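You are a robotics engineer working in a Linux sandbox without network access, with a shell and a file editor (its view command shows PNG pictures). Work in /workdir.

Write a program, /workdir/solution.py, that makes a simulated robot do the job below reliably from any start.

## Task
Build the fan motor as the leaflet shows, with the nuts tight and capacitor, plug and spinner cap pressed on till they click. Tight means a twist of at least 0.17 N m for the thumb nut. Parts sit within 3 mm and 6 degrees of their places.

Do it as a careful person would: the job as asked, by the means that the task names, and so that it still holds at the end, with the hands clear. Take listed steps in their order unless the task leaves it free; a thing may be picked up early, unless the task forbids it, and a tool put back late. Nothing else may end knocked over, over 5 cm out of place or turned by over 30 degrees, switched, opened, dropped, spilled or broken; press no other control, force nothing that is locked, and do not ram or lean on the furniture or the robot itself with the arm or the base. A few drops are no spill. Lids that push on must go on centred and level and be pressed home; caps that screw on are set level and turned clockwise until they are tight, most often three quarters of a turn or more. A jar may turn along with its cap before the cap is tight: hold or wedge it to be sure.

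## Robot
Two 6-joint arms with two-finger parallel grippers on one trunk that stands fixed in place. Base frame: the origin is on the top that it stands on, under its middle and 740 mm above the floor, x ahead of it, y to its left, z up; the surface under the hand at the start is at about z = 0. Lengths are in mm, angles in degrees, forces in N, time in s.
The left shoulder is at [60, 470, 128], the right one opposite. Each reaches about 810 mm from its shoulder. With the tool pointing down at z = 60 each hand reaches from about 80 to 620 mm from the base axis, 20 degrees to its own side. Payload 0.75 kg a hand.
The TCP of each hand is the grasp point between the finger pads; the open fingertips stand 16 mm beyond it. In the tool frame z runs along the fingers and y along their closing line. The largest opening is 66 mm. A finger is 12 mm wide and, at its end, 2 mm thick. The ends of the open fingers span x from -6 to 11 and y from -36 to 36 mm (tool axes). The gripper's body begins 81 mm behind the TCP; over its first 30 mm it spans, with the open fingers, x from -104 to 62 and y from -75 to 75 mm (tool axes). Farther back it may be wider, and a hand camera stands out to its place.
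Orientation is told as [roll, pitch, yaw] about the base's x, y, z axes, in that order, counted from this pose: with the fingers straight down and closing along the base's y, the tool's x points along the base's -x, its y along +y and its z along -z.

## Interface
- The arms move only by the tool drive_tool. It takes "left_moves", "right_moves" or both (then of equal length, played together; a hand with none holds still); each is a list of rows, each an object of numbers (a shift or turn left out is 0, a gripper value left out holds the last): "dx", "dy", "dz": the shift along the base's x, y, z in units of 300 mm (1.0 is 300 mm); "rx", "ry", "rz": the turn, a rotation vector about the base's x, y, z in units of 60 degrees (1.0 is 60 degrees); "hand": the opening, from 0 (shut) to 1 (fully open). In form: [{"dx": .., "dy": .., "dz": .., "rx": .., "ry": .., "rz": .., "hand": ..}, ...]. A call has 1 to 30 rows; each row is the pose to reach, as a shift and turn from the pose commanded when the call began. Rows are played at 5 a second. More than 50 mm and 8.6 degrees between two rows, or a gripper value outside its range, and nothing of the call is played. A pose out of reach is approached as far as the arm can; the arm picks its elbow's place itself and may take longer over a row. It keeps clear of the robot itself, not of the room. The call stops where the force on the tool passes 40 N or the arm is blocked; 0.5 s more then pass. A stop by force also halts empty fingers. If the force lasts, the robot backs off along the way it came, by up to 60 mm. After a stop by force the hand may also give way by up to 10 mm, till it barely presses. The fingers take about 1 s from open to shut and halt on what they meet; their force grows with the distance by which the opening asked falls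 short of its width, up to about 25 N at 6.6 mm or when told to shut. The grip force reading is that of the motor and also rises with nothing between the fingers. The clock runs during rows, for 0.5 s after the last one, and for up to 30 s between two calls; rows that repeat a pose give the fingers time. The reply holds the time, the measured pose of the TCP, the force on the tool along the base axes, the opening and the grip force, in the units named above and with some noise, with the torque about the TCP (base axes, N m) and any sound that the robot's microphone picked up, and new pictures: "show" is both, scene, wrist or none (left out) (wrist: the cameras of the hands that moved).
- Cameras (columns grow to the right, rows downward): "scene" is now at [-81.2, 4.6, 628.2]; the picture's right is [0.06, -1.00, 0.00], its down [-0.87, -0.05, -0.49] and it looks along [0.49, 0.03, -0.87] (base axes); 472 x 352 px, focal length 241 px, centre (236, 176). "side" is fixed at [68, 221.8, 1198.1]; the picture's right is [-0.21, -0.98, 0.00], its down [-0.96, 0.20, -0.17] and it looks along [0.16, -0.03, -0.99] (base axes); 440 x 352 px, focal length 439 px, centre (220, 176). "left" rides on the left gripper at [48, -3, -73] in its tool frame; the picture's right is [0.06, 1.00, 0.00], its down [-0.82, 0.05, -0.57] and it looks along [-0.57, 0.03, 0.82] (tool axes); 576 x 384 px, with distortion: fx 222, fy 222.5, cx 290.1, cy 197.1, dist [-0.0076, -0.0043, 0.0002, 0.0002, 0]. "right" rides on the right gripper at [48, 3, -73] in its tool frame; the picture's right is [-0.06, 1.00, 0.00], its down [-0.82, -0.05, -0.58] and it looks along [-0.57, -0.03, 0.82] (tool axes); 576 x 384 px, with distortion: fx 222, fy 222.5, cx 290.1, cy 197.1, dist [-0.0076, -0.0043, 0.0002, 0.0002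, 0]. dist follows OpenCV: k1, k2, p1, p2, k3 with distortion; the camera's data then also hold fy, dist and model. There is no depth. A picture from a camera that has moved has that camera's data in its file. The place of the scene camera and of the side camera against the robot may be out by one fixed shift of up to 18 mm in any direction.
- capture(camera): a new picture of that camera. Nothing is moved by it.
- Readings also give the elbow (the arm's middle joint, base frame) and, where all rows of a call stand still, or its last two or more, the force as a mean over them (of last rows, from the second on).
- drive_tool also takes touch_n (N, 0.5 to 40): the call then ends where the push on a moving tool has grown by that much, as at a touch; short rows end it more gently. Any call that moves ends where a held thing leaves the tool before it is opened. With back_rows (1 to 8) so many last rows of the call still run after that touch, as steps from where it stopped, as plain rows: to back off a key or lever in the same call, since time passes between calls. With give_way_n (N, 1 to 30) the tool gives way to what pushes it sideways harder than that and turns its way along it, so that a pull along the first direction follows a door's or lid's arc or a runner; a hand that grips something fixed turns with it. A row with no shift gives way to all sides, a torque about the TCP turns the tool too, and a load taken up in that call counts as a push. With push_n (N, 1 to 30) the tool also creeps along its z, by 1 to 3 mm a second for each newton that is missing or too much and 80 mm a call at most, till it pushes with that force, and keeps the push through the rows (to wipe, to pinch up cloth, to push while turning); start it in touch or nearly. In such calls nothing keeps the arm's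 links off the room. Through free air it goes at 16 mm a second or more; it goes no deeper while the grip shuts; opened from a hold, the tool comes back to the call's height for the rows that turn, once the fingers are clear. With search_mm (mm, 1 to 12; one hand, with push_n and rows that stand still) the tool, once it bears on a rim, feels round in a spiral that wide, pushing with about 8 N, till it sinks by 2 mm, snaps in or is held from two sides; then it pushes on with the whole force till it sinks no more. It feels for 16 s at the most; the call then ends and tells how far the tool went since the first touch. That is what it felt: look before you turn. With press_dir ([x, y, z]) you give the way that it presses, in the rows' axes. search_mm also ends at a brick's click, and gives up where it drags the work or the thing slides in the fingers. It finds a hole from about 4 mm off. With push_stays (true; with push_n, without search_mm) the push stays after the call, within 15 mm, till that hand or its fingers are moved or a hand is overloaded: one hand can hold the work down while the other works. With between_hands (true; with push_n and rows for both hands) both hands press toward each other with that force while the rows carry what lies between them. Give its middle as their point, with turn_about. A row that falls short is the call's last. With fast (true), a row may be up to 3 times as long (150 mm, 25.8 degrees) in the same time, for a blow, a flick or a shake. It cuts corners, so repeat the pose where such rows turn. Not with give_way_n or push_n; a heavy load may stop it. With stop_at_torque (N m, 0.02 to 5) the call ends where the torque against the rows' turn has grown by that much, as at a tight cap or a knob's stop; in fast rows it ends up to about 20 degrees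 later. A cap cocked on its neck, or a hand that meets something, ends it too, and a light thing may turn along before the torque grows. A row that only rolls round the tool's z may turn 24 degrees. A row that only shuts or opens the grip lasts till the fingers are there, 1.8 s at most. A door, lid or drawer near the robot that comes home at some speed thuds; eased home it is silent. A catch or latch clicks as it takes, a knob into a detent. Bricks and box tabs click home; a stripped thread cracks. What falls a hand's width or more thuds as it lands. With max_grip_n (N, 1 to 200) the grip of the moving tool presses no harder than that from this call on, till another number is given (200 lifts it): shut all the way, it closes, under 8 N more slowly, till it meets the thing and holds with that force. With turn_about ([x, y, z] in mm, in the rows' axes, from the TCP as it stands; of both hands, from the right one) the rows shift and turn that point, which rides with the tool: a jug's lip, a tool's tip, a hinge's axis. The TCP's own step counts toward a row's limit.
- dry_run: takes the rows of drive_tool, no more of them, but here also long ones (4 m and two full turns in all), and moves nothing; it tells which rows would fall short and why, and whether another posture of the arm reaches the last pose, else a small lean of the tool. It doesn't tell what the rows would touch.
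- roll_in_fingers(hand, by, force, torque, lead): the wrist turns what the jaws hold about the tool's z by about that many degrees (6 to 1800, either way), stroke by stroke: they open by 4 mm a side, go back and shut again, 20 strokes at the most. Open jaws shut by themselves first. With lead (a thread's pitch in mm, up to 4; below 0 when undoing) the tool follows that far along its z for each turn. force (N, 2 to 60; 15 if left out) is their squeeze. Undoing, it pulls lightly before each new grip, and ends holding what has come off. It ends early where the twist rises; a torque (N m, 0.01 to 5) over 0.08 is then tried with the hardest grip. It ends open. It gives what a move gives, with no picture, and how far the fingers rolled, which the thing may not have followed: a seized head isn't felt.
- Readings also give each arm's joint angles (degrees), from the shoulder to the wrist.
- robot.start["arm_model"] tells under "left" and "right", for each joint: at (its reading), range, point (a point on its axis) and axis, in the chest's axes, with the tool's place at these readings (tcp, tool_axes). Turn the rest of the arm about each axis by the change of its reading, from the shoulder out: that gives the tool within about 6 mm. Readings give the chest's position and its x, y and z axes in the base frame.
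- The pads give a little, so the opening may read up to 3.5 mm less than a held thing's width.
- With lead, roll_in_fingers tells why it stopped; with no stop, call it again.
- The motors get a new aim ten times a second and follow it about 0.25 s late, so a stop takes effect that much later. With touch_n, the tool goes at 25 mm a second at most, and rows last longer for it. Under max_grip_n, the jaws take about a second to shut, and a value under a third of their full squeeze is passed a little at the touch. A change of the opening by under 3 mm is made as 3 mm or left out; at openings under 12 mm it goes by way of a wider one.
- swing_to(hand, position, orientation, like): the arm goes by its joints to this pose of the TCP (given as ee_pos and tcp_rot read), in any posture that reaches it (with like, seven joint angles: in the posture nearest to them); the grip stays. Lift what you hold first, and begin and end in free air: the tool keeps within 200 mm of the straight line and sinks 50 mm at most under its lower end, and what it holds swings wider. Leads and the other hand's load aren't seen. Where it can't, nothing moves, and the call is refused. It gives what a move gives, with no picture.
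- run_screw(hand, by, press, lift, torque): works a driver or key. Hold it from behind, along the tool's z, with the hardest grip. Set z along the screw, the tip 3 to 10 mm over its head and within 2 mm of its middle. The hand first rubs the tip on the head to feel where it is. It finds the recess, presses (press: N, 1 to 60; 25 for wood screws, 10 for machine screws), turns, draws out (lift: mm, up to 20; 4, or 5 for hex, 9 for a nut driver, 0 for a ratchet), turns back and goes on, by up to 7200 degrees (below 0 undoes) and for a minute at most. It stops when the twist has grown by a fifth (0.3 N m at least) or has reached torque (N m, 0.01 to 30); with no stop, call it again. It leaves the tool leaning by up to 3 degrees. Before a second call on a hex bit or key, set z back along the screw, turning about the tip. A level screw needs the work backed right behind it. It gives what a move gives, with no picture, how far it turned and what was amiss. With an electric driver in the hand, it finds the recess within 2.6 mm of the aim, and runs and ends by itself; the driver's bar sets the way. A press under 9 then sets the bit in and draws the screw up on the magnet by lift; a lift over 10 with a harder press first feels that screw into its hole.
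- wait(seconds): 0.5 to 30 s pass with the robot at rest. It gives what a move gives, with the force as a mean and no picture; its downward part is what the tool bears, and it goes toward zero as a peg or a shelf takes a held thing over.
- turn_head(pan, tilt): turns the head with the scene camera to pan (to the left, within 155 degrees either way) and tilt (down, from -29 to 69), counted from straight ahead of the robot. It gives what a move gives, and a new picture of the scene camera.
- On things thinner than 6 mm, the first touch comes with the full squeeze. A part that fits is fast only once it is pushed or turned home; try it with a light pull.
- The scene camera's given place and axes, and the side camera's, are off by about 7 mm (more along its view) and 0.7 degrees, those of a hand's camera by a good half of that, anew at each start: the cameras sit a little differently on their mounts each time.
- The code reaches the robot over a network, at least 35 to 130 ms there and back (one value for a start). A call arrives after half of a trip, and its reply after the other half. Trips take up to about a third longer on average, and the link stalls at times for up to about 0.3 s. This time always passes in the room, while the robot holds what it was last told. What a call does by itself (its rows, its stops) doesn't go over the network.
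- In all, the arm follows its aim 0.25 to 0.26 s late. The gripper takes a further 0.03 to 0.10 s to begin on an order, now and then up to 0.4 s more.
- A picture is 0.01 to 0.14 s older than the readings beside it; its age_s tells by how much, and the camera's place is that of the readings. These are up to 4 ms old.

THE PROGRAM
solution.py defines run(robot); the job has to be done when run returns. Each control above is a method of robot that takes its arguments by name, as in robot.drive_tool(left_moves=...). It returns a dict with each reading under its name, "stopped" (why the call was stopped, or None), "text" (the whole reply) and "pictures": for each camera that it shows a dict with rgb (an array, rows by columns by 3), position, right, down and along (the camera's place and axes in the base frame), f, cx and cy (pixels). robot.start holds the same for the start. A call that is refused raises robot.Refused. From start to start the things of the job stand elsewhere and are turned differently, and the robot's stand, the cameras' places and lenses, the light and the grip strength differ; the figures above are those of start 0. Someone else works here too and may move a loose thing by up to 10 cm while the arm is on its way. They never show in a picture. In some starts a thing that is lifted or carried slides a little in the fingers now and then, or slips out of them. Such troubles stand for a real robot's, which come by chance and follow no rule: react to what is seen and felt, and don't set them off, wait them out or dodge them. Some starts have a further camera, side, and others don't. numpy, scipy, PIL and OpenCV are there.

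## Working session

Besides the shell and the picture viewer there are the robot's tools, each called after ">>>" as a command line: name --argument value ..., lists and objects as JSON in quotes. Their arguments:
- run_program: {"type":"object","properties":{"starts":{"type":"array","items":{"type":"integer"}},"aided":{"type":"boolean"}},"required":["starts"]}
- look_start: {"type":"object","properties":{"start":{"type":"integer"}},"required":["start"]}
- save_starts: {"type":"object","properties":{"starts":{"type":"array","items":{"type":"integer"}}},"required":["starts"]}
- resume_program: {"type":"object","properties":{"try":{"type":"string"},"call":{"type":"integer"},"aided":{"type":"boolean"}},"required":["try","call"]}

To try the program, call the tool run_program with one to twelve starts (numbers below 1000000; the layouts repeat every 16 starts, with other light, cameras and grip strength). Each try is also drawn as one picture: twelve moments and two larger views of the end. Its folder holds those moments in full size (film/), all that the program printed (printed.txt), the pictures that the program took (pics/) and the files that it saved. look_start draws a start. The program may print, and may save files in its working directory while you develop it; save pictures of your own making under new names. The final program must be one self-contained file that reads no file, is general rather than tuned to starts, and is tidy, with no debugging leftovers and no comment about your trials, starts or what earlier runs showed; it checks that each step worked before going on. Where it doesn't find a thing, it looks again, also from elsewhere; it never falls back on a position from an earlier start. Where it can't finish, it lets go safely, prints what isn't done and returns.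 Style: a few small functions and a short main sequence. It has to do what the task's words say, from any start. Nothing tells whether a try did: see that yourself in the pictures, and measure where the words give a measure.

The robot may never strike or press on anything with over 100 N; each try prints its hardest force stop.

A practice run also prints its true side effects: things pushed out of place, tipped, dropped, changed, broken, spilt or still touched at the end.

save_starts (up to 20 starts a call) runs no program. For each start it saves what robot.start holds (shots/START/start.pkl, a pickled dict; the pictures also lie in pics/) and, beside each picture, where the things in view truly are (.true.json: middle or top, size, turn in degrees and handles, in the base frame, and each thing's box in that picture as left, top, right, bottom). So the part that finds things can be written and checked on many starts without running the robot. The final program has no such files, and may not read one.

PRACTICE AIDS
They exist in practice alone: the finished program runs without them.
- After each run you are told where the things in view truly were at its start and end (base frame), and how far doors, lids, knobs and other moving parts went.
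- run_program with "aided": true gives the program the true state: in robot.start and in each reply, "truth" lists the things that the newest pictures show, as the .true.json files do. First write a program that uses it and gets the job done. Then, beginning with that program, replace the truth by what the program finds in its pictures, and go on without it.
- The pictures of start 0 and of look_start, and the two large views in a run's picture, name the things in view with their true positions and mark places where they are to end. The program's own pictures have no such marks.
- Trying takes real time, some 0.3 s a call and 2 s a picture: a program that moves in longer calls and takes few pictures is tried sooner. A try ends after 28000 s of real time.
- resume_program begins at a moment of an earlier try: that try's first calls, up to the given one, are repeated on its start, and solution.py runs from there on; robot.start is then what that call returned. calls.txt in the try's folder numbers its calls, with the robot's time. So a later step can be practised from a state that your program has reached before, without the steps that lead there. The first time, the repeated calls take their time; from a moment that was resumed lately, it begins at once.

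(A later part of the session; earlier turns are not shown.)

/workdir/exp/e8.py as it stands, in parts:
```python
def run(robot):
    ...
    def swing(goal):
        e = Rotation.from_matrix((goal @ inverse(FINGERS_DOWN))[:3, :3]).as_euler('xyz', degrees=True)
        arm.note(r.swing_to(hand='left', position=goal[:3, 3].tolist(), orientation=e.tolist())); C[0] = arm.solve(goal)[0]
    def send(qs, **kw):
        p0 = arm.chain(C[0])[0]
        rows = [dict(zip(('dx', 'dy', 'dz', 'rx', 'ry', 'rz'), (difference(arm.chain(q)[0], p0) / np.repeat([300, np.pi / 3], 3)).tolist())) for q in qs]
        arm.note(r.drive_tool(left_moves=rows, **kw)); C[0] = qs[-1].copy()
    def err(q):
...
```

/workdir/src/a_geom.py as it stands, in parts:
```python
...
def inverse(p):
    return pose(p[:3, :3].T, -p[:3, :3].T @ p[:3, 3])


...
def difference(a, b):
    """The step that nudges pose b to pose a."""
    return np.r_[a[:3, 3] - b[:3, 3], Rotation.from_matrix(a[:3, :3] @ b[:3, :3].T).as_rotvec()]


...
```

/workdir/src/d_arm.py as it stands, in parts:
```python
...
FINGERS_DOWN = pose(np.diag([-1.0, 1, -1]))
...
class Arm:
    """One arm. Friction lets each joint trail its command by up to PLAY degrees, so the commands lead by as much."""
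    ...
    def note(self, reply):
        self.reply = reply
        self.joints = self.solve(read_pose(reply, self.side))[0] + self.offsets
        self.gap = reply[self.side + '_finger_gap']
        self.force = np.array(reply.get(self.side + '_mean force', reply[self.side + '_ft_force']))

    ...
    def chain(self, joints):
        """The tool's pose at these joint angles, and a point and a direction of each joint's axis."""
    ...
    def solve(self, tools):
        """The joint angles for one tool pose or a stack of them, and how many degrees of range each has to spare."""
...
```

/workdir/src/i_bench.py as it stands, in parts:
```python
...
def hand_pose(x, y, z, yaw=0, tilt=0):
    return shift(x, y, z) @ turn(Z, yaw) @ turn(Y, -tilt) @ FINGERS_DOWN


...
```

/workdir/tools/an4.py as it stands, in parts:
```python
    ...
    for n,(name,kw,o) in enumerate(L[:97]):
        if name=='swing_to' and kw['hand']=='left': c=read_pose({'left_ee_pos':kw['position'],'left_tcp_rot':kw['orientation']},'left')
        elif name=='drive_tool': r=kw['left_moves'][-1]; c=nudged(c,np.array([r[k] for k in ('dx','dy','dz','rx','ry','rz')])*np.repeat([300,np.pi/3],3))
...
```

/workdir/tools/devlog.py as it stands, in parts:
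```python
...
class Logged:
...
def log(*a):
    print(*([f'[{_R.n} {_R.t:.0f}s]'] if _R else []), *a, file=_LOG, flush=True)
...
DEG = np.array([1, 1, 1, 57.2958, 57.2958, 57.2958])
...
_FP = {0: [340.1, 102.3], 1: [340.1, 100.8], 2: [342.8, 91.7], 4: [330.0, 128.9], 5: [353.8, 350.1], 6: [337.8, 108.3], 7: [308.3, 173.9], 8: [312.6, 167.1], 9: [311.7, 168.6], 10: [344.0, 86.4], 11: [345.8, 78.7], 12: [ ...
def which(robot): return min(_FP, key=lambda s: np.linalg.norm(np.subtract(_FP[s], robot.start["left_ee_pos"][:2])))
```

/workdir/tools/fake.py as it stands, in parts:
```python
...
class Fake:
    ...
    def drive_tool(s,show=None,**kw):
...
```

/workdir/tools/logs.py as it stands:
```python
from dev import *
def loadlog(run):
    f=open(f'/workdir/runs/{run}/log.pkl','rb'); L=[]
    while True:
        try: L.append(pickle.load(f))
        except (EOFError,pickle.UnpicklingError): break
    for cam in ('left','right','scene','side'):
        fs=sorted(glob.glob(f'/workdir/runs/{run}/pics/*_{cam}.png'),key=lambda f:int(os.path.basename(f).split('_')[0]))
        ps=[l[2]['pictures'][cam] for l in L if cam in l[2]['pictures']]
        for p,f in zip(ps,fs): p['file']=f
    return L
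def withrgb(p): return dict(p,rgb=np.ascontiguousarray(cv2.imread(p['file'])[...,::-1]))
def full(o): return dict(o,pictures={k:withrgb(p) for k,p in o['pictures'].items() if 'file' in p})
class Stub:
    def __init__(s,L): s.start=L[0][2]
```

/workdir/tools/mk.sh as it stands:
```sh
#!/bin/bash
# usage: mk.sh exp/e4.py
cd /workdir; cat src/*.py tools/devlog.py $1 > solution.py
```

```bash
cd /workdir; cat > tools/q1.py <<'EOF'
from logs import *
import sys
for run in sys.argv[1:]:
    L=loadlog(run); c=np.zeros(6); p0=None
    for name,kw,o in L[1:]:
        if name=='drive_tool':
            r=kw['left_moves'][-1]; c+=np.array([r.get(k,0) for k in ('dx','dy','dz','rx','ry','rz')])*np.repeat([300,60],3)
        if name=='swing_to': c=np.r_[kw['position'],kw['orientation']]*1.0
        m=np.r_[o['left_ee_pos'],o['left_tcp_rot']]
        print(name[:5],np.round(c,2),np.round(m-c,2),o['left_joint angles'],o['left_ft_force'])
    print(L[3][2]['text'])
EOF
python3 tools/q1.py 009_start7
```

```text
swing [330.   130.   225.     0.     0.   -32.49] [-1.6   3.4  -5.3   0.4   1.2   0.39] [51.4, 15.1, 0.0, 71.6, 0.0, 94.6, 19.3] [-2.1, 4.0, -1.6]
drive [328.87 128.52 196.52  -0.41  -0.13 -32.42] [-0.37  0.38 -2.12  0.31  0.23  0.02] [51.7, 14.8, 0.0, 76.8, 0.2, 88.4, 19.2] [1.4, -0.3, 1.6]
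drive [330.36 129.62 197.12  -0.37  -0.27 -32.51] [ 1.14  0.78 -1.12  0.67  0.07 -0.09] [51.5, 14.9, 0.0, 76.4, -0.4, 88.7, 18.9] [-0.3, 0.9, 0.6]
drive [328.86 129.22 196.12  -0.52   0.06 -32.4 ] [ 0.84  0.48 -1.02  0.12  0.04 -0.2 ] [51.4, 14.8, 0.0, 76.7, 0.4, 88.5, 18.7] [0.2, -0.9, 1.9]
drive [329.17 129.52 196.03  -0.24  -0.24 -32.28] [ 1.53  1.48 -1.23  0.34  0.24  0.08] [51.4, 14.8, 0.0, 76.8, -0.1, 88.5, 19.2] [1.0, -0.1, 2.1]
drive [328.46 128.52 196.23  -0.32  -0.18 -32.57] [ 0.74  1.38 -2.33  0.22  0.08 -0.23] [51.6, 14.6, 0.0, 77.2, 0.1, 88.1, 18.8] [0.3, -0.5, 2.0]
drive [328.71 128.2  193.57  -0.05   0.03 -32.57] [ 0.19  1.4  -2.67  0.05  0.27 -0.23] [51.7, 15.0, 0.0, 77.2, 0.1, 88.1, 18.8] [0.1, 1.1, 1.6]
drive [328.96 127.89 190.92   0.23   0.25 -32.57] [-0.26  0.71 -4.12 -0.03  0.55 -0.23] [51.8, 15.5, 0.0, 77.3, 0.1, 88.1, 18.9] [-1.2, 1.5, -0.4]
drive [329.19 127.6  188.26   0.5    0.46 -32.57] [-0.19  0.6  -4.66 -0.2   0.74 -0.23] [51.8, 16.0, 0.0, 77.3, 0.1, 88.1, 18.9] [-2.2, 1.7, -1.1]
drive [328.87 128.52 196.52  -0.41  -0.13 -32.42] [ 1.63  1.78 -2.52  0.51  0.13  0.12] [51.5, 14.8, 0.0, 76.9, 0.0, 88.3, 19.1] [1.1, 0.7, 2.3]
drive [328.36 128.22 197.52  -0.49  -0.08 -32.61] [ 0.94  0.88 -2.42  0.29  0.28 -0.19] [51.6, 15.0, 0.0, 76.5, 0.2, 88.7, 18.7] [1.0, -0.4, 1.4]
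drive [329.06 129.12 197.42  -0.43  -0.35 -32.3 ] [ 1.04  2.38 -1.62  0.63  0.35 -0.  ] [51.5, 14.6, 0.0, 76.9, -0.1, 88.6, 19.1] [-0.1, 0.2, 1.3]
drive [328.96 127.62 196.63  -0.6   -0.25 -32.48] [ 0.74  0.88 -1.33  0.4  -0.15 -0.12] [51.7, 14.7, 0.0, 76.9, 0.1, 88.0, 19.0] [0.3, 0.4, 2.4]
drive [329.26 129.12 196.32  -0.22  -0.02 -32.37] [ 2.54  2.78 -1.62  0.32  0.22  0.07] [51.2, 14.9, 0.0, 76.7, 0.0, 88.7, 18.9] [1.9, -0.2, 0.8]
drive [329.24 129.14 194.32  -0.22  -0.02 -32.37] [ 1.76  3.36 -2.62  0.32  0.52  0.07] [51.2, 14.9, 0.0, 77.2, 0.0, 88.4, 18.9] [0.8, -1.1, 1.6]
drive [329.21 129.18 192.33  -0.22  -0.02 -32.37] [ 1.49  2.32 -1.73  0.32  0.32  0.07] [51.3, 14.9, 0.0, 77.4, 0.0, 88.1, 19.0] [1.4, -0.5, 2.2]
drive [329.18 129.22 190.33  -0.22  -0.02 -32.37] [ 1.32  2.38 -1.83  0.32  0.32  0.07] [51.3, 15.0, 0.0, 77.8, 0.0, 87.6, 19.0] [0.3, -1.3, 2.2]
drive [329.13 129.28 188.33  -0.22  -0.02 -32.37] [ 1.87  1.52 -1.63  0.32  0.42  0.07] [51.4, 15.1, 0.0, 77.8, 0.0, 87.5, 19.0] [-0.7, -0.7, 1.7]
time_s: 6.0
left_ee_pos: [331.5, 130.4, 196.0]
left_tcp_rot: [0.3, -0.2, -32.6]
left_ft_force: [-0.3, 0.9, 0.6]
left_wrist_torque: [0.03, -0.04, 0.03]
left_finger_gap: 66.0
left_finger_force: 0.1
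left_joint angles: [51.5, 14.9, 0.0, 76.4, -0.4, 88.7, 18.9]
left_elbow: [144.1, 364.2, 403.1]
right_ee_pos: [396.4, -471.0, 254.3]
right_tcp_rot: [-0.1, 0.6, 0.1]
right_ft_force: [0.5, -0.8, 0.1]
right_wrist_torque: [0.05, 0.08, 0.0]
right_finger_gap: 66.0
right_finger_force: 0.1
right_joint angles: [-0.1, -3.9, 0.0, 89.5, -0.1, 94.9, -0.2]
right_elbow: [99.0, -470.0, 430.9]
left joints allow a turn about the tool's z of: [190.0, -150.0]
chest position: [0.1, 0.1, 128.1]
chest axes: [[1.0, 0.0, 0.0], [0.0, 1.0, 0.0], [0.0, 0.0, 1.0]]
head pan, tilt: [17.2, 58.3]
```

```bash
cd /workdir; cat > tools/q2.py <<'EOF'
from logs import *
import sys
for run in sys.argv[1:]:
    L=loadlog(run)
    for name,kw,o in L[:14]:
        print(name[:5],o['time_s'],o['right_ee_pos'],o['right_tcp_rot'],o['right_joint angles'],o['right_elbow'],o['chest position'],o['chest axes'][0])
EOF
python3 tools/q2.py 009_start7; cat exp/e4.py | head -60
```

```text
start 0.0 [396.4, -470.9, 254.7] [0.0, 0.6, 0.1] [-0.1, -3.9, 0.0, 89.5, -0.1, 95.0, -0.2] [99.0, -470.0, 430.9] [0.1, 0.1, 128.1] [1.0, 0.0, 0.0]
swing 1.2 [396.4, -471.1, 254.6] [-0.1, 0.6, 0.1] [-0.1, -3.9, 0.0, 89.5, -0.1, 95.0, -0.2] [99.0, -470.0, 430.9] [0.1, 0.1, 128.1] [1.0, 0.0, 0.0]
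drive 3.6 [396.4, -471.0, 254.4] [-0.1, 0.6, 0.1] [-0.1, -3.9, 0.0, 89.5, -0.1, 95.0, -0.2] [99.0, -470.0, 430.9] [0.1, 0.1, 128.1] [1.0, 0.0, 0.0]
drive 6.0 [396.4, -471.0, 254.3] [-0.1, 0.6, 0.1] [-0.1, -3.9, 0.0, 89.5, -0.1, 94.9, -0.2] [99.0, -470.0, 430.9] [0.1, 0.1, 128.1] [1.0, 0.0, 0.0]
drive 8.4 [396.4, -471.0, 254.3] [-0.1, 0.6, 0.1] [-0.1, -3.9, 0.0, 89.6, -0.1, 94.9, -0.2] [99.0, -470.0, 430.9] [0.1, 0.1, 128.1] [1.0, 0.0, 0.0]
drive 10.8 [396.4, -471.0, 254.3] [-0.1, 0.5, 0.1] [-0.1, -3.9, 0.0, 89.6, -0.1, 94.9, -0.2] [99.0, -470.0, 430.9] [0.1, 0.1, 128.1] [1.0, 0.0, 0.0]
drive 13.2 [396.5, -470.9, 254.4] [-0.1, 0.5, 0.1] [-0.1, -3.9, 0.0, 89.5, -0.1, 94.9, -0.2] [99.0, -470.0, 430.9] [0.1, 0.1, 128.1] [1.0, 0.0, 0.0]
drive 14.2 [396.5, -470.9, 254.4] [-0.1, 0.5, 0.1] [-0.1, -3.9, 0.0, 89.5, -0.1, 94.9, -0.2] [99.0, -470.0, 430.9] [0.1, 0.1, 128.1] [1.0, 0.0, 0.0]
drive 15.1 [396.5, -470.9, 254.4] [-0.1, 0.5, 0.1] [-0.1, -3.9, 0.0, 89.5, -0.2, 94.9, -0.2] [99.0, -470.0, 430.9] [0.1, 0.1, 128.1] [1.0, 0.0, 0.0]
drive 16.1 [396.5, -470.9, 254.5] [-0.2, 0.5, 0.1] [-0.1, -3.9, 0.0, 89.5, -0.2, 94.9, -0.2] [99.0, -470.0, 430.9] [0.1, 0.1, 128.1] [1.0, 0.0, 0.0]
drive 17.9 [396.5, -470.9, 254.5] [-0.2, 0.5, 0.1] [-0.1, -3.9, 0.0, 89.5, -0.2, 94.9, -0.2] [99.0, -470.0, 430.9] [0.1, 0.1, 128.1] [1.0, 0.0, 0.0]
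drive 19.7 [396.5, -470.9, 254.5] [-0.2, 0.5, 0.1] [-0.1, -3.9, 0.0, 89.5, -0.2, 94.9, -0.2] [99.0, -470.0, 430.9] [0.1, 0.1, 128.1] [1.0, 0.0, 0.0]
drive 21.5 [396.5, -470.9, 254.5] [-0.2, 0.5, 0.1] [-0.1, -3.9, 0.0, 89.5, -0.2, 94.9, -0.2] [99.0, -470.0, 430.9] [0.1, 0.1, 128.1] [1.0, 0.0, 0.0]
drive 23.3 [396.5, -470.9, 254.6] [-0.2, 0.5, 0.1] [-0.1, -3.9, 0.0, 89.5, -0.2, 94.9, -0.2] [99.0, -470.0, 430.9] [0.1, 0.1, 128.1] [1.0, 0.0, 0.0]
def hand_pose(p, yaw=0, tilt=0): return shift(*p) @ turn(Z, yaw) @ turn(Y, -tilt) @ FINGERS_DOWN
def run(robot):
    r = Logged(robot); L, R = Arm(r, 'left'), Arm(r, 'right'); rng = np.random.default_rng(1)
    def err(a, g, tag): log(r.n, tag, 't', a.reply['time_s'], 'err', difference(a.tool, g) * DEG, 'dq', a.joints - a.solve(g)[0], 'slack', a.slack, 'F', a.force, a.reply['stopped'])
    for a, p, yaw in ((R, [250, -350, 250], 30), (L, [280, 130, 200], -50), (L, [280, 200, 230], 60)):
        o = r.swing_to(hand=a.side, position=p, orientation=[0, 0, yaw]); a.note(o); a.slack = (a.solve(hand_pose(p, yaw))[0] - a.joints); err(a, hand_pose(p, yaw), 'swing'); log(o['text'][:150])
        a.slack = a.slack.clip(-PLAY, PLAY)
    # precision
    home = np.array([290, 130, 170.])
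    for k in range(24):
        size = (30, 8, 2)[k % 3]
        g = hand_pose(home + rng.uniform(-1, 1, 3) * size, -50) if k % 3 == 0 else nudged(g, np.r_[rng.uniform(-1, 1, 3) * size, 0, 0, 0])
        L.move(g, hold=k % 2); err(L, g, f'move{size}')
        if k % 4 == 0:
            L.note(r.wait(seconds=2)); err(L, g, ' wait')
        if k % 4 == 1:
            L.move(g); err(L, g, ' again')
        if k % 4 >= 2:
            for it in range(2):
                T, P, A = L.chain(L.joints); J = np.cross(A, T[:3, 3] - P).T[:2, 3:5]
                q = L.joints.copy(); q[3:5] += np.degrees(np.linalg.solve(J, (g - T)[:2, 3])); L.drive([q]); err(L, g, ' wrist')
            q = L.joints.copy(); q[1] += 0.4; L.drive([q]); err(L, g, ' shoulder')
    for k in range(3):
        g = hand_pose(home + [10 * k, 0, 50], -50); L.move(g); err(L, g, 'above')
        for d in (20, 10, 5, 5, 5, 5):
            g = shift(z=-d) @ g; L.move(g, speed=(230, 60, 25)[k]); err(L, g, f' down{d}')
    # push on the table
    things = np.array([t['centre'][:2] for t in robot.start.get('truth', []) if 'centre' in t] + [[300, 130]]) if 'truth' in robot.start else np.array([[300, 130]])
    spots = np.array([(x, y) for x in range(230, 440, 10) for y in range(330, 470, 10)]); s = spots[np.linalg.norm(spots[:, None] - things, axis=2).min(1).argmax()]; log('spot', s)
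    L.move(hand_pose([*s, 200], -90), hand_pose([*s, 45], -90), opening=0, show='wrist'); g = hand_pose([*s, -5], -90)
    for tn in (2, 5):
        L.move(g, touch_n=tn); err(L, g, f'touch{tn}'); log(L.reply['text'][:200])
        o = r.drive_tool(left_moves=[{}] * 3); L.note(o); err(L, g, ' still')
        for k in range(3):
            L.note(r.drive_tool(left_moves=[{'dz': 2 / 300}] * 3)); err(L, g, ' up2')
        L.slack = L.slack.clip(-PLAY, PLAY); L.move(hand_pose([*s, 45], -90)); err(L, hand_pose([*s, 45], -90), ' back')
    for z in list(range(30, -8, -3)):
        g = hand_pose([*s, z], -90); L.move(g, pressing=True, hold=2, show='wrist' if z in (24, 6, -6) else 'none'); err(L, g, f'press{z}')
    for d in ([3, 0, 0], [3, 0, 0], [3, 0, 0], [0, 3, 0], [0, 3, 0], [0, 3, 0]):
        L.note(r.drive_tool(left_moves=[dict(dx=d[0] / 300, dy=d[1] / 300)] * 3)); err(L, g, f' side{d}')
    L.move(hand_pose([*s, 30], -90)); err(L, hand_pose([*s, 30], -90), ' back')
    for pn in (3, 10, 25):
        L.note(r.drive_tool(left_moves=[{}] * 10, push_n=pn)); err(L, g, f'push{pn}'); log(L.reply['text'][:200])
        L.note(r.wait(seconds=1)); err(L, g, ' wait')
    L.slack = np.zeros(6); L.move(hand_pose([*s, 30], -90)); err(L, hand_pose([*s, 30], -90), ' back')
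    L.move(hand_pose([*s, 30], -90)); err(L, hand_pose([*s, 30], -90), ' back')
    L.note(r.drive_tool(left_moves=[{}] * 3, push_n=10, search_mm=3)); err(L, g, 'search'); log(L.reply['text'][:300])
    L.move(hand_pose([*s, 220], -90), opening=66)
    # hand shape
    c = [250, 60, 200]
    L.move(hand_pose(c, -90)); R.move(hand_pose([250, -90, 190], 90, 50))
    for yaw, gap in ((-90, 66), (-90, 20), (-45, 20), (0, 20), (0, 66), (45, 20), (90, 20), (-180, 20)):
        L.move(hand_pose(c, yaw), opening=gap, hold=3); r.capture(camera='right'); log('SHOT', r.n, yaw, gap)
    L.move(hand_pose([250, 120, 150], -180)); r.capture(camera='right'); log('SHOT', r.n)
    L.move(hand_pose([250, 120, 150], -90)); r.capture(camera='right'); log('SHOT', r.n)
```

```bash
cd /workdir; cat > exp/e8.py <<'EOF'
def run(robot):
    r = Logged(robot); arm = Arm(r, 'left'); rng = np.random.default_rng(which(robot))
    C = [None]
    def swing(q):
        goal = arm.chain(q)[0]
        e = Rotation.from_matrix((goal @ inverse(FINGERS_DOWN))[:3, :3]).as_euler('xyz', degrees=True)
        arm.note(r.swing_to(hand='left', position=goal[:3, 3].tolist(), orientation=e.tolist())); C[0] = q.copy()
    def send(qs, **kw):
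        p0 = arm.chain(C[0])[0]
        rows = [dict(zip(('dx', 'dy', 'dz', 'rx', 'ry', 'rz'), (difference(arm.chain(q)[0], p0) / np.repeat([300, np.pi / 3], 3)).tolist())) for q in qs]
        arm.note(r.drive_tool(left_moves=rows, **kw)); C[0] = qs[-1].copy()
    def series(name, f, n=10):
        E = []; t0 = r.t
        for k in range(n):
            f(k); E.append(np.r_[difference(arm.tool, arm.chain(C[0])[0]) * DEG, arm.joints - C[0], arm.reply['left_ft_force']])
        E = np.array(E); log(name, 'dt %.1f' % ((r.t - t0) / n), 'std', E[1:].std(0), '\n   mean', E[1:].mean(0)); print(E, file=open('raw.txt', 'a'))
    F = np.array([.17, 1.0, .5, .15, .2, .23])
    goal = hand_pose(320, 130, 195, -40); q = arm.solve(goal)[0]; s = np.array([1, 1, 1, 1, -1, 1.])
    swing(q - 3 * s); swing(q)
    series('wait', lambda k: arm.note(r.wait(seconds=0.7)))
    series('still', lambda k: arm.note(r.drive_tool(left_moves=[{}])))
    series('still5', lambda k: arm.note(r.drive_tool(left_moves=[{}] * 5)))
    series('tiny', lambda k: send([q + 0.002 * (k % 2)]))
    series('tiny5', lambda k: send([q + 0.002 * (k % 2)] * 5))
    series('tinyswing', lambda k: swing(q + 0.002 * (k % 2)))
    series('small', lambda k: send([q + [0, 0.2 * (k % 2), 0, 0, 0, 0]]))
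    series('swing back and forth', lambda k: (swing(q - s * (2 * F + 1)), swing(q)))
    series('rows back and forth', lambda k: (send([q - s * (2 * F + 1)] * 2), send([q - s * .5, q])))
    series('rows in one', lambda k: send([q - s * (2 * F + 1)] * 2 + [q - s * .5, q]))
    series('rows in one hold', lambda k: send([q - s * (2 * F + 1)] * 2 + [q - s * .5] + [q] * 6))
    series('dither', lambda k: send([q + s * (F + 1) * a for a in (-1, -1, .8, .8, -.65, -.65, .5, .5, -.35, -.35, .2, .2, 0)]))
    series('touch', lambda k: (send([q - s * (2 * F + 1)] * 2), send([q - s * .5, q], touch_n=35)))
    print('done', r.n)
EOF
tools/mk.sh exp/e8.py
```

```text
(no output)
```

>>> run_program --starts '[0]'

```text
start 0: the program ran to its end; ended at 216 s after 162 calls; force stops 0; side effects: none; picture: runs/010_start0/film.png
truly, at the start (base frame, mm): motor bearing middle [335.0, -163.0, 17.0], turned -141.0 degrees; stator yoke middle [187.0, 283.0, 13.0], turned 146.0 degrees; red wound pole middle [444.0, 149.0, 26.0], turned -32.0 degrees; yellow wound pole middle [318.0, -324.0, 26.0], turned -176.0 degrees; red wound pole middle [172.0, -84.0, 26.0], turned -23.0 degrees; yellow wound pole middle [159.0, 16.0, 26.0], turned 40.0 degrees; rotor middle [487.0, -215.0, 71.0], turned 118.0 degrees; brass spacer middle [252.0, 72.0, 17.0], turned 73.0 degrees; motor bearing middle [415.0, 72.0, 5.0], turned 11.0 degrees; front end shield middle [401.0, 283.0, 19.0], turned 63.0 degrees; drive collar middle [480.0, -298.0, 5.0], turned -21.0 degrees; fan impeller middle [407.0, 558.0, 13.0], turned 11.0 degrees; thumb nut middle [171.0, 77.0, 8.0], turned 36.0 degrees; thumb nut middle [249.0, 137.0, 18.0], turned 157.0 degrees; thumb nut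 middle [138.0, 135.0, 8.0], turned -25.0 degrees; thumb nut middle [203.0, 134.0, 8.0], turned 96.0 degrees
truly, at the end (base frame, mm): motor bearing middle [335.0, -163.0, 17.0], turned -141.0 degrees; stator yoke middle [187.0, 283.0, 13.0], turned 146.0 degrees; red wound pole middle [444.0, 149.0, 26.0], turned -32.0 degrees; yellow wound pole middle [318.0, -324.0, 26.0], turned -176.0 degrees; red wound pole middle [172.0, -84.0, 26.0], turned -23.0 degrees; yellow wound pole middle [159.0, 16.0, 26.0], turned 40.0 degrees; rotor middle [487.0, -215.0, 71.0], turned 118.0 degrees; brass spacer middle [252.0, 72.0, 17.0], turned 73.0 degrees; motor bearing middle [415.0, 72.0, 5.0], turned 11.0 degrees; front end shield middle [401.0, 283.0, 19.0], turned 63.0 degrees; drive collar middle [480.0, -298.0, 5.0], turned -21.0 degrees; fan impeller middle [407.0, 558.0, 13.0], turned 11.0 degrees; thumb nut middle [171.0, 77.0, 8.0], turned 36.0 degrees; thumb nut middle [249.0, 137.0, 18.0], turned 157.0 degrees; thumb nut middle [138.0, 135.0, 8.0], turned -25.0 degrees; thumb nut middle [203.0, 134.0, 8.0], turned 96.0 degrees
done 162
```

```bash
cd /workdir; cat runs/010_start0/dev.txt | cut -c1-160
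```

```text
[12 15s] wait dt 1.3 std [0.13 0.22 0.62 0.05 0.06 0.   0.02 0.07 0.03 0.02 0.04 0.02 0.49 0.4  0.47] 
   mean [ 0.68  1.56 -3.17  0.62  0.27 -0.3  -0.12  0.33  0.14 -0.16  0.19 -0.42 -0.68  0.46  1.11]
[22 23s] still dt 0.8 std [0.13 0.07 0.19 0.03 0.04 0.   0.01 0.02 0.03 0.01 0.03 0.01 0.5  0.36 0.36] 
   mean [ 0.22  1.2  -4.51  0.72  0.38 -0.3  -0.06  0.44  0.24 -0.13  0.13 -0.36 -0.57  0.52  0.31]
[32 39s] still5 dt 1.6 std [0.05 0.07 0.34 0.03 0.04 0.   0.01 0.05 0.04 0.01 0.04 0.01 0.38 0.49 0.39] 
   mean [ 0.24  0.84 -5.47  0.79  0.47 -0.3  -0.04  0.59  0.21 -0.11  0.11 -0.34 -0.29  0.8   0.28]
[42 47s] tiny dt 0.8 std [0.14 0.05 0.15 0.03 0.04 0.   0.01 0.02 0.03 0.01 0.04 0.01 0.58 0.9  0.66] 
   mean [ 0.06  0.74 -6.35  0.85  0.54 -0.3  -0.02  0.66  0.28 -0.09  0.07 -0.32  0.27 -0.24  0.53]
[52 63s] tiny5 dt 1.6 std [0.12 0.12 0.2  0.   0.   0.03 0.01 0.03 0.06 0.   0.04 0.03 0.86 1.03 0.76] 
   mean [ 0.04  0.44 -6.66  0.87  0.57 -0.31 -0.    0.73  0.24 -0.08  0.07 -0.31 -0.42  0.66  0.17]
[62 71s] tinyswing dt 0.8 std [0.05 0.07 0.05 0.   0.   0.   0.01 0.01 0.01 0.   0.01 0.01 0.66 0.37 0.42] 
   mean [ 0.06  0.4  -7.33  0.87  0.57 -0.3  -0.    0.74  0.34 -0.08 -0.05 -0.3   0.06  0.48  0.13]
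[72 79s] small dt 0.8 std [0.09 0.11 0.73 0.08 0.07 0.   0.01 0.1  0.03 0.01 0.04 0.01 0.84 1.11 0.85] 
   mean [-0.    0.5  -6.87  0.84  0.56 -0.3  -0.01  0.7   0.32 -0.06 -0.01 -0.31  0.13 -0.22  0.51]
[92 96s] swing back and forth dt 1.7 std [0.3  0.13 0.23 0.05 0.11 0.03 0.06 0.06 0.09 0.09 0.1  0.08 0.37 0.3  0.34] 
   mean [ 1.24  1.82 -0.71  0.4   0.06 -0.21 -0.19  0.11 -0.03 -0.2   0.26 -0.39  0.41 -0.59  1.68]
[112 116s] rows back and forth dt 2.0 std [0.75 0.33 0.27 0.05 0.12 0.06 0.08 0.15 0.17 0.11 0.09 0.1  0.59 0.65 0.41] 
   mean [ 1.51  1.68 -1.19  0.39  0.05 -0.08 -0.2   0.17 -0.01 -0.2   0.18 -0.28  0.22 -0.29  1.73]
[122 129s] rows in one dt 1.4 std [0.41 0.8  0.35 0.05 0.1  0.07 0.08 0.17 0.24 0.09 0.13 0.07 0.41 0.52 0.48] 
   mean [ 0.28  1.41 -1.13  0.46  0.03 -0.1  -0.02  0.09  0.09 -0.26  0.21 -0.12  0.38 -0.32  1.44]
[132 153s] rows in one hold dt 2.4 std [0.83 0.69 0.58 0.08 0.08 0.07 0.13 0.15 0.28 0.09 0.2  0.12 0.45 0.34 0.51] 
   mean [ 1.28  1.54 -1.84  0.58  0.05 -0.2  -0.11  0.27 -0.03 -0.31  0.25 -0.31  0.6  -0.17  1.86]
[142 186s] dither dt 3.2 std [0.88 0.57 0.78 0.14 0.06 0.06 0.16 0.06 0.17 0.09 0.2  0.19 1.89 1.81 1.49] 
   mean [-0.33  0.37 -9.72  1.2   0.84 -0.09  0.03  1.03  0.4  -0.06  0.04 -0.06 -0.46  0.39 -0.61]
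[162 216s] touch dt 3.1 std [0.48 0.3  0.5  0.1  0.11 0.12 0.07 0.09 0.17 0.11 0.18 0.12 0.31 0.46 0.44] 
   mean [ 1.36  1.93 -1.4   0.35 -0.   -0.14 -0.2   0.06  0.18 -0.21  0.03 -0.34  0.44 -0.59  1.8 ]
```

```bash
cd /workdir; grep -E "press|side|touch|still|up2|push| wait" runs/005_start0/dev.txt | grep -v "^time\|^left\|^stopped" | tail -42 | sed 's/slack \[[^]]*\]//; s/  */ /g' | cut -c1-190
```

```text
5 wait t 11.7 err [-2.11 2.27 -5.15 1.21 1.67 -0.19] dq [-0.26 0.93 -0.2 0.62 1.25 -0.6 ] F [ 0.61 -0.46 1.61] None
17 wait t 24.3 err [ 0.17 0.17 -0.54 0.21 -0.09 0.3 ] dq [ 0.06 0.09 -0.01 -0.19 0.05 0.39] F [ 2.64 -3.74 0.74] None
29 wait t 37.1 err [ 1.16 -0. 2.02 -0.42 0.04 0.1 ] dq [-0.26 -0.14 -0.19 0.25 -0.01 -0.18] F [ 1.8 -2.97 0.46] None
41 wait t 50.2 err [-0.08 2.58 3.24 -0.31 -0.26 0.1 ] dq [-0.15 -0.78 0.41 -0.06 -0.02 -0.04] F [ 2.23 -4.04 0.95] None
53 wait t 62.6 err [ 0.96 -2.97 -1.81 0.14 -0.01 -0. ] dq [ 0.16 0.69 -0.58 -0.09 0.01 0.17] F [ 2.97 -3.92 0.87] None
65 wait t 75.0 err [ 0.44 -2.85 2.85 -0.46 -0.39 0.1 ] dq [ 0.19 0.09 -0.67 -0.1 -0.01 0.3 ] F [ 0.18 0.5 -1.69] None
99 touch2 t 114.8 err [-2. 0.4 21.3 -0.7 0.6 0.2] dq [-0.86 -4.77 -1.6 1.04 6.94 -1.41] F [-1. -0.9 9.8] stopped in row 4 (left hand): the force on the tool changed by as much as was asked; 
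100 still t 116.0 err [-2. 0.4 21.4 -0.7 0.6 0.2] dq [-0.86 -4.79 -1.61 1.04 6.97 -1.41] F [-1.69 -0.22 6.55] None
101 up2 t 117.2 err [-3.6 0.9 21.6 -0.6 1.1 0.09] dq [-0.9 -4.8 -1.65 0.91 7.53 -1.46] F [ 1.05 0.14 -1.08] None
102 up2 t 118.5 err [-4.3 0.7 21.8 -0.6 1.3 0.09] dq [-0.84 -4.84 -1.67 0.92 7.78 -1.41] F [ 0.44 0.54 -2.24] None
103 up2 t 119.7 err [-5.5 0.6 22.8 -0.6 1.6 0.09] dq [-0.81 -5.07 -1.72 0.93 8.37 -1.38] F [ 0.33 0.43 -3.16] None
105 touch5 t 123.6 err [ 6.2 -0.2 21.3 0.2 -1.9 -0.3] dq [ 0.27 -4.82 -1.53 -0.45 4.46 0.29] F [-1.6 -1.2 9.2] stopped in row 3 (left hand): the force on the tool changed by as much as was a
106 still t 124.8 err [ 6.2 -0.2 21.4 0.2 -1.9 -0.3] dq [ 0.27 -4.84 -1.54 -0.45 4.49 0.29] F [-1.32 -0.29 7.33] None
107 up2 t 126.0 err [ 6.2 -0.2 21.4 0.2 -1.9 -0.3] dq [ 0.27 -4.84 -1.54 -0.45 4.49 0.29] F [ 0.82 -0.06 1.83] None
108 up2 t 127.2 err [ 4.1 -0. 21.3 0.2 -1.3 -0.3] dq [ 0.21 -4.83 -1.53 -0.4 5.08 0.2 ] F [ 0.88 -0.03 -2.74] None
109 up2 t 128.6 err [ 2.7 -0.1 22.8 0.2 -1. -0.3] dq [ 0.25 -5.22 -1.6 -0.37 5.83 0.21] F [ 0.64 0.25 -3.23] None
111 press30 t 131.2 err [ 4.7 0.2 7. 0.2 -1.5 0.1] dq [ 0.16 -1.39 -0.59 -0.38 0.5 0.51] F [0.4 0.36 1.83] None
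112 press27 t 132.6 err [ 4.9 1. 6.7 -0.2 -1.5 0.1] dq [-0.5 -1.34 -0.56 0.18 0.4 -0.52] F [ 0.41 -0.51 2.1 ] None
113 press24 t 133.9 err [ 5.2 0.4 5.8 0.3 -1.5 -0.3] dq [ 0.19 -1.11 -0.53 -0.52 0.17 0.24] F [0.26 0.2 2.07] None
114 press21 t 135.4 err [ 4.9 0.1 6.3 -0.1 -1.5 0. ] dq [-0.13 -1.31 -0.5 0.03 0.31 -0.15] F [ 0.16 -0.25 2.29] None
115 press18 t 136.8 err [ 4.9 -0.6 6.7 -0.1 -1.5 0. ] dq [ 0.08 -1.41 -0.53 0.03 0.43 0.06] F [0.35 0.5 2.1 ] None
116 press15 t 138.2 err [ 4.4 -0.3 6.4 -0.1 -1.4 0. ] dq [-0.01 -1.41 -0.46 0.04 0.46 -0.03] F [ 0.56 -0.47 2.25] None
117 press12 t 139.6 err [ 4.5 -0.4 6.9 -0.1 -1.4 0. ] dq [ 0.02 -1.51 -0.51 0.04 0.62 -0. ] F [ 0.12 -0.11 2.44] None
118 press9 t 140.9 err [ 4.6 -0.9 7.2 -0.1 -1.5 0. ] dq [ 0.18 -1.65 -0.47 0.02 0.62 0.16] F [-1.55 -0.29 12.83] None
119 press6 t 142.4 err [ 4.6 -0.9 10.1 -0.2 -1.5 0. ] dq [ 0.07 -2.29 -0.69 0.18 1.48 -0.06] F [-8.72 -3.62 27.11] None
120 press3 t 143.7 err [ 5.9 -1. 13.4 -0.1 -1.9 0.3] dq [ 0.22 -3.04 -0.93 -0.03 2.06 0.54] F [-12.17 -3.05 34.27] stopped in row 4 (left hand): the force on the tool passed its limit at 48 
121 press0 t 145.3 err [ 6.7 -0.8 16.4 -0.29 -2.3 0.61] dq [-0.03 -3.84 -1.02 0.24 2.55 0.4 ] F [-10.98 -0.99 39.45] stopped in row 4 (left hand): the force on the tool passed its limit at 4
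122 press-3 t 146.5 err [ 5.8 -1.5 19.6 -0.39 -2.2 0.61] dq [ 0.09 -4.69 -1.15 0.39 3.62 0.41] F [-10.94 -1.21 39.95] stopped in row 4 (left hand): the force on the tool passed its limit at 
123 press-6 t 147.8 err [ 6.7 -1.2 22.6 -0.58 -2.6 0.91] dq [-0.19 -5.51 -1.24 0.65 4.12 0.24] F [5.4 1. 4.2] stopped in row 3 (left hand): the force on the tool passed its limit at 51 N (th
124 side[3, 0, 0] t 149.0 err [ 7.8 -1.3 22.7 -0.59 -2.7 0.51] dq [-0.19 -5.37 -1.39 0.67 4.03 -0.17] F [-4.33 0.12 1.68] None
125 side[3, 0, 0] t 150.2 err [ 8.5 -1. 22.6 -0.49 -2.3 0.61] dq [-0.2 -4.94 -1.77 0.55 4.39 0. ] F [-10.54 -0.78 9.98] None
126 side[3, 0, 0] t 151.3 err [ 9.4 -1.2 22.5 -0.49 -1.9 0.81] dq [-0.18 -4.48 -2.19 0.57 4.74 0.21] F [-16.26 0.99 16.84] None
127 side[0, 3, 0] t 152.6 err [ 9.6 -1.1 22.5 -0.78 -1.81 1.21] dq [-0.51 -4.39 -2.27 1.03 4.82 -0.05] F [-17. -5.15 17.37] None
128 side[0, 3, 0] t 153.7 err [ 9.7 -0.6 22.6 -1.18 -1.82 1.52] dq [-1.06 -4.41 -2.27 1.64 4.82 -0.75] F [-16.31 -10.24 18.17] None
129 side[0, 3, 0] t 154.9 err [13.6 6.4 22.8 -0.58 -2.5 0.71] dq [-2.54 -4.16 -2.55 0.83 4.2 -2.44] F [-2.73 -0.97 1.03] None
131 push3 t 158.5 err [12.6 0.1 40.8 -0.1 -3. -0.1] dq [-0.17 -8.14 -3.73 -0.06 8.87 -0.23] F [0.07 0.29 0.04] None
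132 wait t 160.1 err [12.4 0.5 39.8 -0.1 -2.9 -0.1] dq [-0.29 -7.93 -3.66 -0.05 8.69 -0.36] F [-0.13 0.29 2.31] None
133 push10 t 162.7 err [14.8 0.4 22.3 -0.1 -3.3 -0.1] dq [-0.28 -4.29 -2.25 -0.08 3.24 -0.32] F [-1.67 0.34 7.95] None
134 wait t 164.3 err [14.8 0.4 22.2 -0.1 -3.3 -0.1] dq [-0.28 -4.27 -2.24 -0.08 3.21 -0.32] F [-9.74 0.02 34.75] None
135 push25 t 166.9 err [14.8 0.4 22.3 -0.1 -3.4 0. ] dq [-0.27 -4.35 -2.18 -0.1 3.14 -0.19] F [-7.69 0.12 26.66] None
136 wait t 168.4 err [14.8 0.4 22.2 -0.1 -3.4 0. ] dq [-0.27 -4.33 -2.17 -0.1 3.11 -0.19] F [-10.86 0.35 35.02] None
```

```bash
cd /workdir
cat tools/dev.py tools/rp.py tools/t7.py; grep -n "rotor" runs/008_start*/dev.txt | cut -c1-170 | head -50
```

```text
import os; os.environ['OPENBLAS_NUM_THREADS']='1'
import sys,pickle,json,glob,time
sys.path.insert(0,'/workdir/tools')
OFFLINE=True
for f in sorted(glob.glob('/workdir/src/*.py')): exec(compile(open(f).read(),f,'exec'))
exec(compile(open('/workdir/tools/devlog.py').read(),'devlog.py','exec'))
from mont import mont
np.set_printoptions(precision=2,suppress=True,linewidth=200)
cv2.setNumThreads(1)
DEG=np.array([1,1,1,57.2958,57.2958,57.2958])
def draw(view,items,scale=2,crop=None,gain=1.3,colours=((0,255,0),(255,0,255),(0,255,255),(255,255,0)),others=(),centre=None,masked=True,labels=None):
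    im=cv2.resize(cv2.convertScaleAbs(view.image[...,::-1],alpha=gain),None,fx=scale,fy=scale,interpolation=cv2.INTER_CUBIC); U=[]
    for k,(s,a) in enumerate(items):
        idx=view.outline(s,a,[o for j,o in enumerate(items) if j!=k]+list(others),masked)[0]; uv=(view.project(apply(a,s.points[idx]))+0.5)*scale-0.5; U.append(uv)
        for u,v in uv: cv2.circle(im,(int(u*16),int(v*16)),int(4*scale**.7),colours[k%len(colours)],-1,cv2.LINE_AA,4)
    if crop:
        U=U[0]; c=(view.project(centre)*scale if centre is not None else (U.min(0)+U.max(0))/2 if len(U) else np.array([288,192])*scale); w=int(crop*scale)
        im=cv2.getRectSubPix(im,(w,w),(float(round(c[0]))+.5*(w%2==0),float(round(c[1]))+.5*(w%2==0)))
    im=np.ascontiguousarray(im[::-1,::-1])
    for (s,a),l in zip(items,labels or []):
        u,v=view.project(apply(a,s.middle))*scale; cv2.putText(im,l,(int(im.shape[1]-u)+8,int(im.shape[0]-v)-8),cv2.FONT_HERSHEY_SIMPLEX,.42,(255,255,255),1)
    return im
def dimfit(make,D,free,sights,spreads=(2,2,1.5,1.5,1,1,.8,.8),spacing=1.5,prior=None,dsig=1.0,masked=True):
    # sights: list of [views, pose, others]
    D=dict(D); D0=dict(D); n=len(free); prior=stiffness(20,10) if prior is None else prior; A0=[s[1] for s in sights]
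    for sg in spreads:
        sol=Solid(make(D),spacing); dP=[]
        for k in free:
            for e in (1e-4,-1e-4):
                P=Solid(make({**D,k:D[k]+e}),spacing).points
                if len(P)==len(sol.points): break
            dP.append((P-sol.points)/e)
        N=n+6*len(sights); H=np.zeros((N,N)); b=np.zeros(N); H[:n,:n]=np.eye(n)/dsig**2; b[:n]=[(D0[k]-D[k])/dsig**2 for k in free]; st=[]
        for v,(views,at,others) in enumerate(sights):
            s=slice(n+6*v,n+6*v+6); H[s,s]+=prior; b[s]+=prior@difference(A0[v],at); cols=np.r_[0:n,n+6*v:n+6*v+6]
            for view in views:
                idx,paints=view.outline(sol,at,others,masked)
                if len(idx)==0: continue
                P=apply(at,sol.points[idx]); uv,nn,ln=view.lines(P,sol.tangents[idx]@at[:3,:3].T); off,w=view.match(uv,nn,paints,sg)
                Q=apply(inverse(view.at),P); m=nn*view.lens[0,0]/Q[:,2:]; g=np.c_[m,-(m*Q[:,:2]).sum(1)/Q[:,2]]@view.at[:3,:3].T
                J=np.c_[np.array([np.sum(g*(d[idx]@at[:3,:3].T),1) for d in dP]).T.reshape(len(idx),n),g,np.cross(P-at[:3,3],g)]; ww=w*ln.clip(0,3)/3/sg**2
                H[np.ix_(cols,cols)]+=J.T@(J*ww[:,None]); b[cols]+=J.T@(ww*off); st.append((w.mean(),np.sqrt((w*off**2).sum()/w.sum())))
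        x=np.linalg.solve(H,b)
        for i,k in enumerate(free): D[k]+=x[i]
        for v in range(len(sights)): sights[v][1]=nudged(sights[v][1],x[n+6*v:n+6*v+6])
    sd=np.sqrt(np.diag(np.linalg.inv(H)))[:n]
    print(', '.join(f"{k}={D[k]:.2f}"+(f"(?{s:.1f})" if s>0.2 else '') for k,s in zip(free,sd)),'| w,rms',np.mean(st,0))
    return D
# replays the pictures of a logged run as Views
from logs import *
def logviews(run,upto=999):
    L=loadlog(run); st=Stub(L); arms={h:Arm(st,h) for h in ('left','right')}; V=[]
    for n,(name,kw,o) in enumerate(L[1:upto+1],1):
        for h,a in arms.items():
            if h+'_ee_pos' in o: a.note(o)
            if h in o['pictures'] and 'file' in o['pictures'][h]: v=View(a,withrgb(o['pictures'][h])); v.n=n; V.append(v)
    return L,(arms['left'],arms['right']),V
def whiten(arms,V):
    for a in arms:
        a.white=np.median([v.table for v in V[:17] if v.arm is a],axis=0)
    for v in V: v.table=v.table_colour(v.arm.white)
from rp import *
for run in sys.argv[1:]:
    L,arms,V=logviews(run,40); V=V[:17]; whiten(arms,V); t=time.time(); DBG.clear()
    c=Calibration(arms,V)
    print(run,'%.0fs'%(time.time()-t),[difference(p,np.eye(4))[[0,1,5]]*[1,1,57.3] for p in c.places.values()],[sum(s[0] is a for s in c.sightings) for a in arms],arms[0].offsets,arms[1].offsets,DBG)
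runs/008_start0/dev.txt:14:[27 100s]   spot [ 138. -159.] rotor q 0.08 ev -7 [ 136.94 -150.75   68.69] tilt 1
runs/008_start0/dev.txt:15:[27 100s]   spot [ 495. -219.] rotor q 0.70 ev 85 [ 491.15 -216.59   67.24] tilt 0
runs/008_start0/dev.txt:16:[27 100s]   spot [ 234. -282.] rotor q -0.04 ev -20 [ 228.35 -278.45   71.9 ] tilt 0
runs/008_start0/dev.txt:17:[27 100s]   spot [414.  72.] rotor q 0.13 ev -2 [463.85  50.33  21.71] tilt 90
runs/008_start0/dev.txt:18:[27 100s]   spot [39.  0.] rotor q 0.25 ev 5 [-23.74   8.26  68.91] tilt 1
runs/008_start0/dev.txt:19:[27 100s]   spot [489. 186.] rotor q 0.46 ev 45 [497.26 152.33  22.52] tilt 90
runs/008_start0/dev.txt:20:[27 100s]   spot [ 333. -165.] rotor q 0.09 ev -8 [ 336.73 -162.19   79.97] tilt 0
runs/008_start0/dev.txt:51:[74 278s] rotor [ 491.15 -216.59   67.24] q 0.70 tilt 0
runs/008_start1/dev.txt:12:[27 100s]   spot [ 399. -303.] rotor q 0.22 ev 5 [ 383.47 -292.31   68.41] tilt 1
runs/008_start1/dev.txt:13:[27 100s]   spot [ 291. -324.] rotor q 0.66 ev 70 [ 289.79 -323.28   67.38] tilt 0
runs/008_start1/dev.txt:14:[27 100s]   spot [144.  63.] rotor q 0.07 ev -4 [141.34  62.48  69.38] tilt 0
runs/008_start1/dev.txt:15:[27 100s]   spot [411. 162.] rotor q 0.23 ev -2 [397.26 216.58  19.76] tilt 91
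runs/008_start1/dev.txt:16:[27 100s]   spot [495. 204.] rotor q 0.43 ev 37 [513.65 215.78  71.71] tilt 0
runs/008_start1/dev.txt:17:[27 100s]   spot [453.  57.] rotor q 0.39 ev 30 [520.05  49.92  19.91] tilt 90
runs/008_start1/dev.txt:18:[27 100s]   spot [ 333. -405.] rotor q 0.30 ev 17 [ 324.71 -468.82   70.89] tilt 1
runs/008_start1/dev.txt:49:[78 292s] rotor [ 289.79 -323.28   67.38] q 0.66 tilt 0
runs/008_start1/dev.txt:98:[108 403s] STEP 6 rotor cpu 43
runs/008_start1/dev.txt:100:[108 403s]  plan rotor [ 289.79 -323.28   67.38] move right cost 4.9 lean 0 width 8 tool tilt 0 [ inf 4.93]
runs/008_start1/dev.txt:101:[111 416s]    refit rotor share 0.40 len 462 [ 2.45  8.18 -0.24  2.83 -2.28 -0.2 ]
runs/008_start1/dev.txt:102:[112 419s]    refit rotor share 0.38 len 506 [ 0.6   0.56 -0.34  0.64 -0.42 -0.53]
runs/008_start1/dev.txt:107:[117 426s]    hold rotor gap 7.6 share 0.37 len 665 [ 0.61  0.83  0.95 -0.14  0.64 -0.39]
runs/008_start1/dev.txt:108:[117 426s]   put rotor cost [1.83] at [116. -90.   0.] axis [-0. -0.  1.]
runs/008_start1/dev.txt:109:[119 434s]    hold rotor gap 7.6 share 0.32 len 657 [-0.86 -1.04 -0.56  0.65 -0.65 -0.06]
runs/008_start1/dev.txt:111:[122 440s]    refit rotor share 0.28 len 542 [-0.13 -4.53  0.43 -1.01 -0.48  1.14]
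runs/008_start1/dev.txt:112:[122 440s] MISHAP the rotor did not stay where it was put
runs/008_start1/dev.txt:114:[122 440s] MISHAP no rotor is known
runs/008_start13/dev.txt:8:[27 98s]   spot [ 174. -255.] rotor q 0.16 ev -2 [ 172.84 -249.6    68.13] tilt 0
runs/008_start13/dev.txt:9:[27 98s]   spot [ 501. -270.] rotor q 0.73 ev 96 [ 496.71 -268.52   69.02] tilt 1
runs/008_start13/dev.txt:10:[27 98s]   spot [447.  42.] rotor q 0.46 ev 32 [515.99  39.41  71.97] tilt 1
runs/008_start13/dev.txt:11:[27 98s]   spot [ 261. -207.] rotor q 0.08 ev -11 [ 270.29 -200.48   80.47] tilt 0
runs/008_start13/dev.txt:12:[27 98s]   spot [192. 129.] rotor q -0.01 ev -20 [199.42 131.76  69.16] tilt 0
runs/008_start13/dev.txt:13:[27 98s]   spot [ 537. -276.] rotor q 0.72 ev 94 [ 496.59 -268.49   69.13] tilt 1
runs/008_start13/dev.txt:14:[27 98s]   spot [288.  39.] rotor q 0.16 ev -2 [314.19  66.98  34.71] tilt 90
runs/008_start13/dev.txt:43:[72 273s] rotor [ 496.71 -268.52   69.02] q 0.73 tilt 1
runs/008_start4/dev.txt:8:[27 100s]   spot [ 255. -192.] rotor q 0.28 ev 9 [ 253.68 -189.32   82.45] tilt 1
runs/008_start4/dev.txt:9:[27 100s]   spot [ 333. -279.] rotor q 0.77 ev 113 [ 329.59 -275.1    67.46] tilt 1
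runs/008_start4/dev.txt:46:[82 313s] rotor [ 329.59 -275.1    67.46] q 0.77 tilt 1
runs/008_start6/dev.txt:16:[27 97s]   spot [ 225. -189.] rotor q 0.21 ev -2 [ 220.92 -144.98   30.87] tilt 91
runs/008_start6/dev.txt:17:[27 97s]   spot [ 432. -321.] rotor q 0.73 ev 97 [ 430.4  -319.65   69.5 ] tilt 1
runs/008_start6/dev.txt:18:[27 97s]   spot [231. 159.] rotor q 0.20 ev -1 [268.98 116.25  58.35] tilt 90
runs/008_start6/dev.txt:19:[27 97s]   spot [225.  21.] rotor q 0.07 ev -10 [220.33  27.41  69.55] tilt 1
runs/008_start6/dev.txt:20:[27 97s]   spot [408. 213.] rotor q 0.27 ev 7 [454.06 244.05  21.95] tilt 90
runs/008_start6/dev.txt:21:[27 97s]   spot [39.  3.] rotor q 0.26 ev 8 [ -4.27 -15.94  73.94] tilt 0
runs/008_start6/dev.txt:22:[27 97s]   spot [ 318. -387.] rotor q 0.21 ev 7 [ 318.28 -384.4    68.45] tilt 0
runs/008_start6/dev.txt:59:[85 327s] rotor [ 430.4  -319.65   69.5 ] q 0.73 tilt 1
runs/008_start8/dev.txt:10:[27 98s]   spot [ 39. -27.] rotor q 0.26 ev 7 [36.41  4.12 68.17] tilt 0
runs/008_start8/dev.txt:11:[27 98s]   spot [414. -96.] rotor q 0.25 ev -0 [ 456.5  -121.54   41.43] tilt 90
runs/008_start8/dev.txt:12:[27 98s]   spot [ 474. -240.] rotor q 0.15 ev -4 [ 476.8  -236.36   69.21] tilt 0
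runs/008_start8/dev.txt:13:[27 98s]   spot [444.  90.] rotor q 0.12 ev -4 [487.75 121.1   46.65] tilt 90
runs/008_start8/dev.txt:14:[27 98s]   spot [ 501. -240.] rotor q 0.40 ev 23 [ 555.52 -289.92   69.03] tilt 1
```

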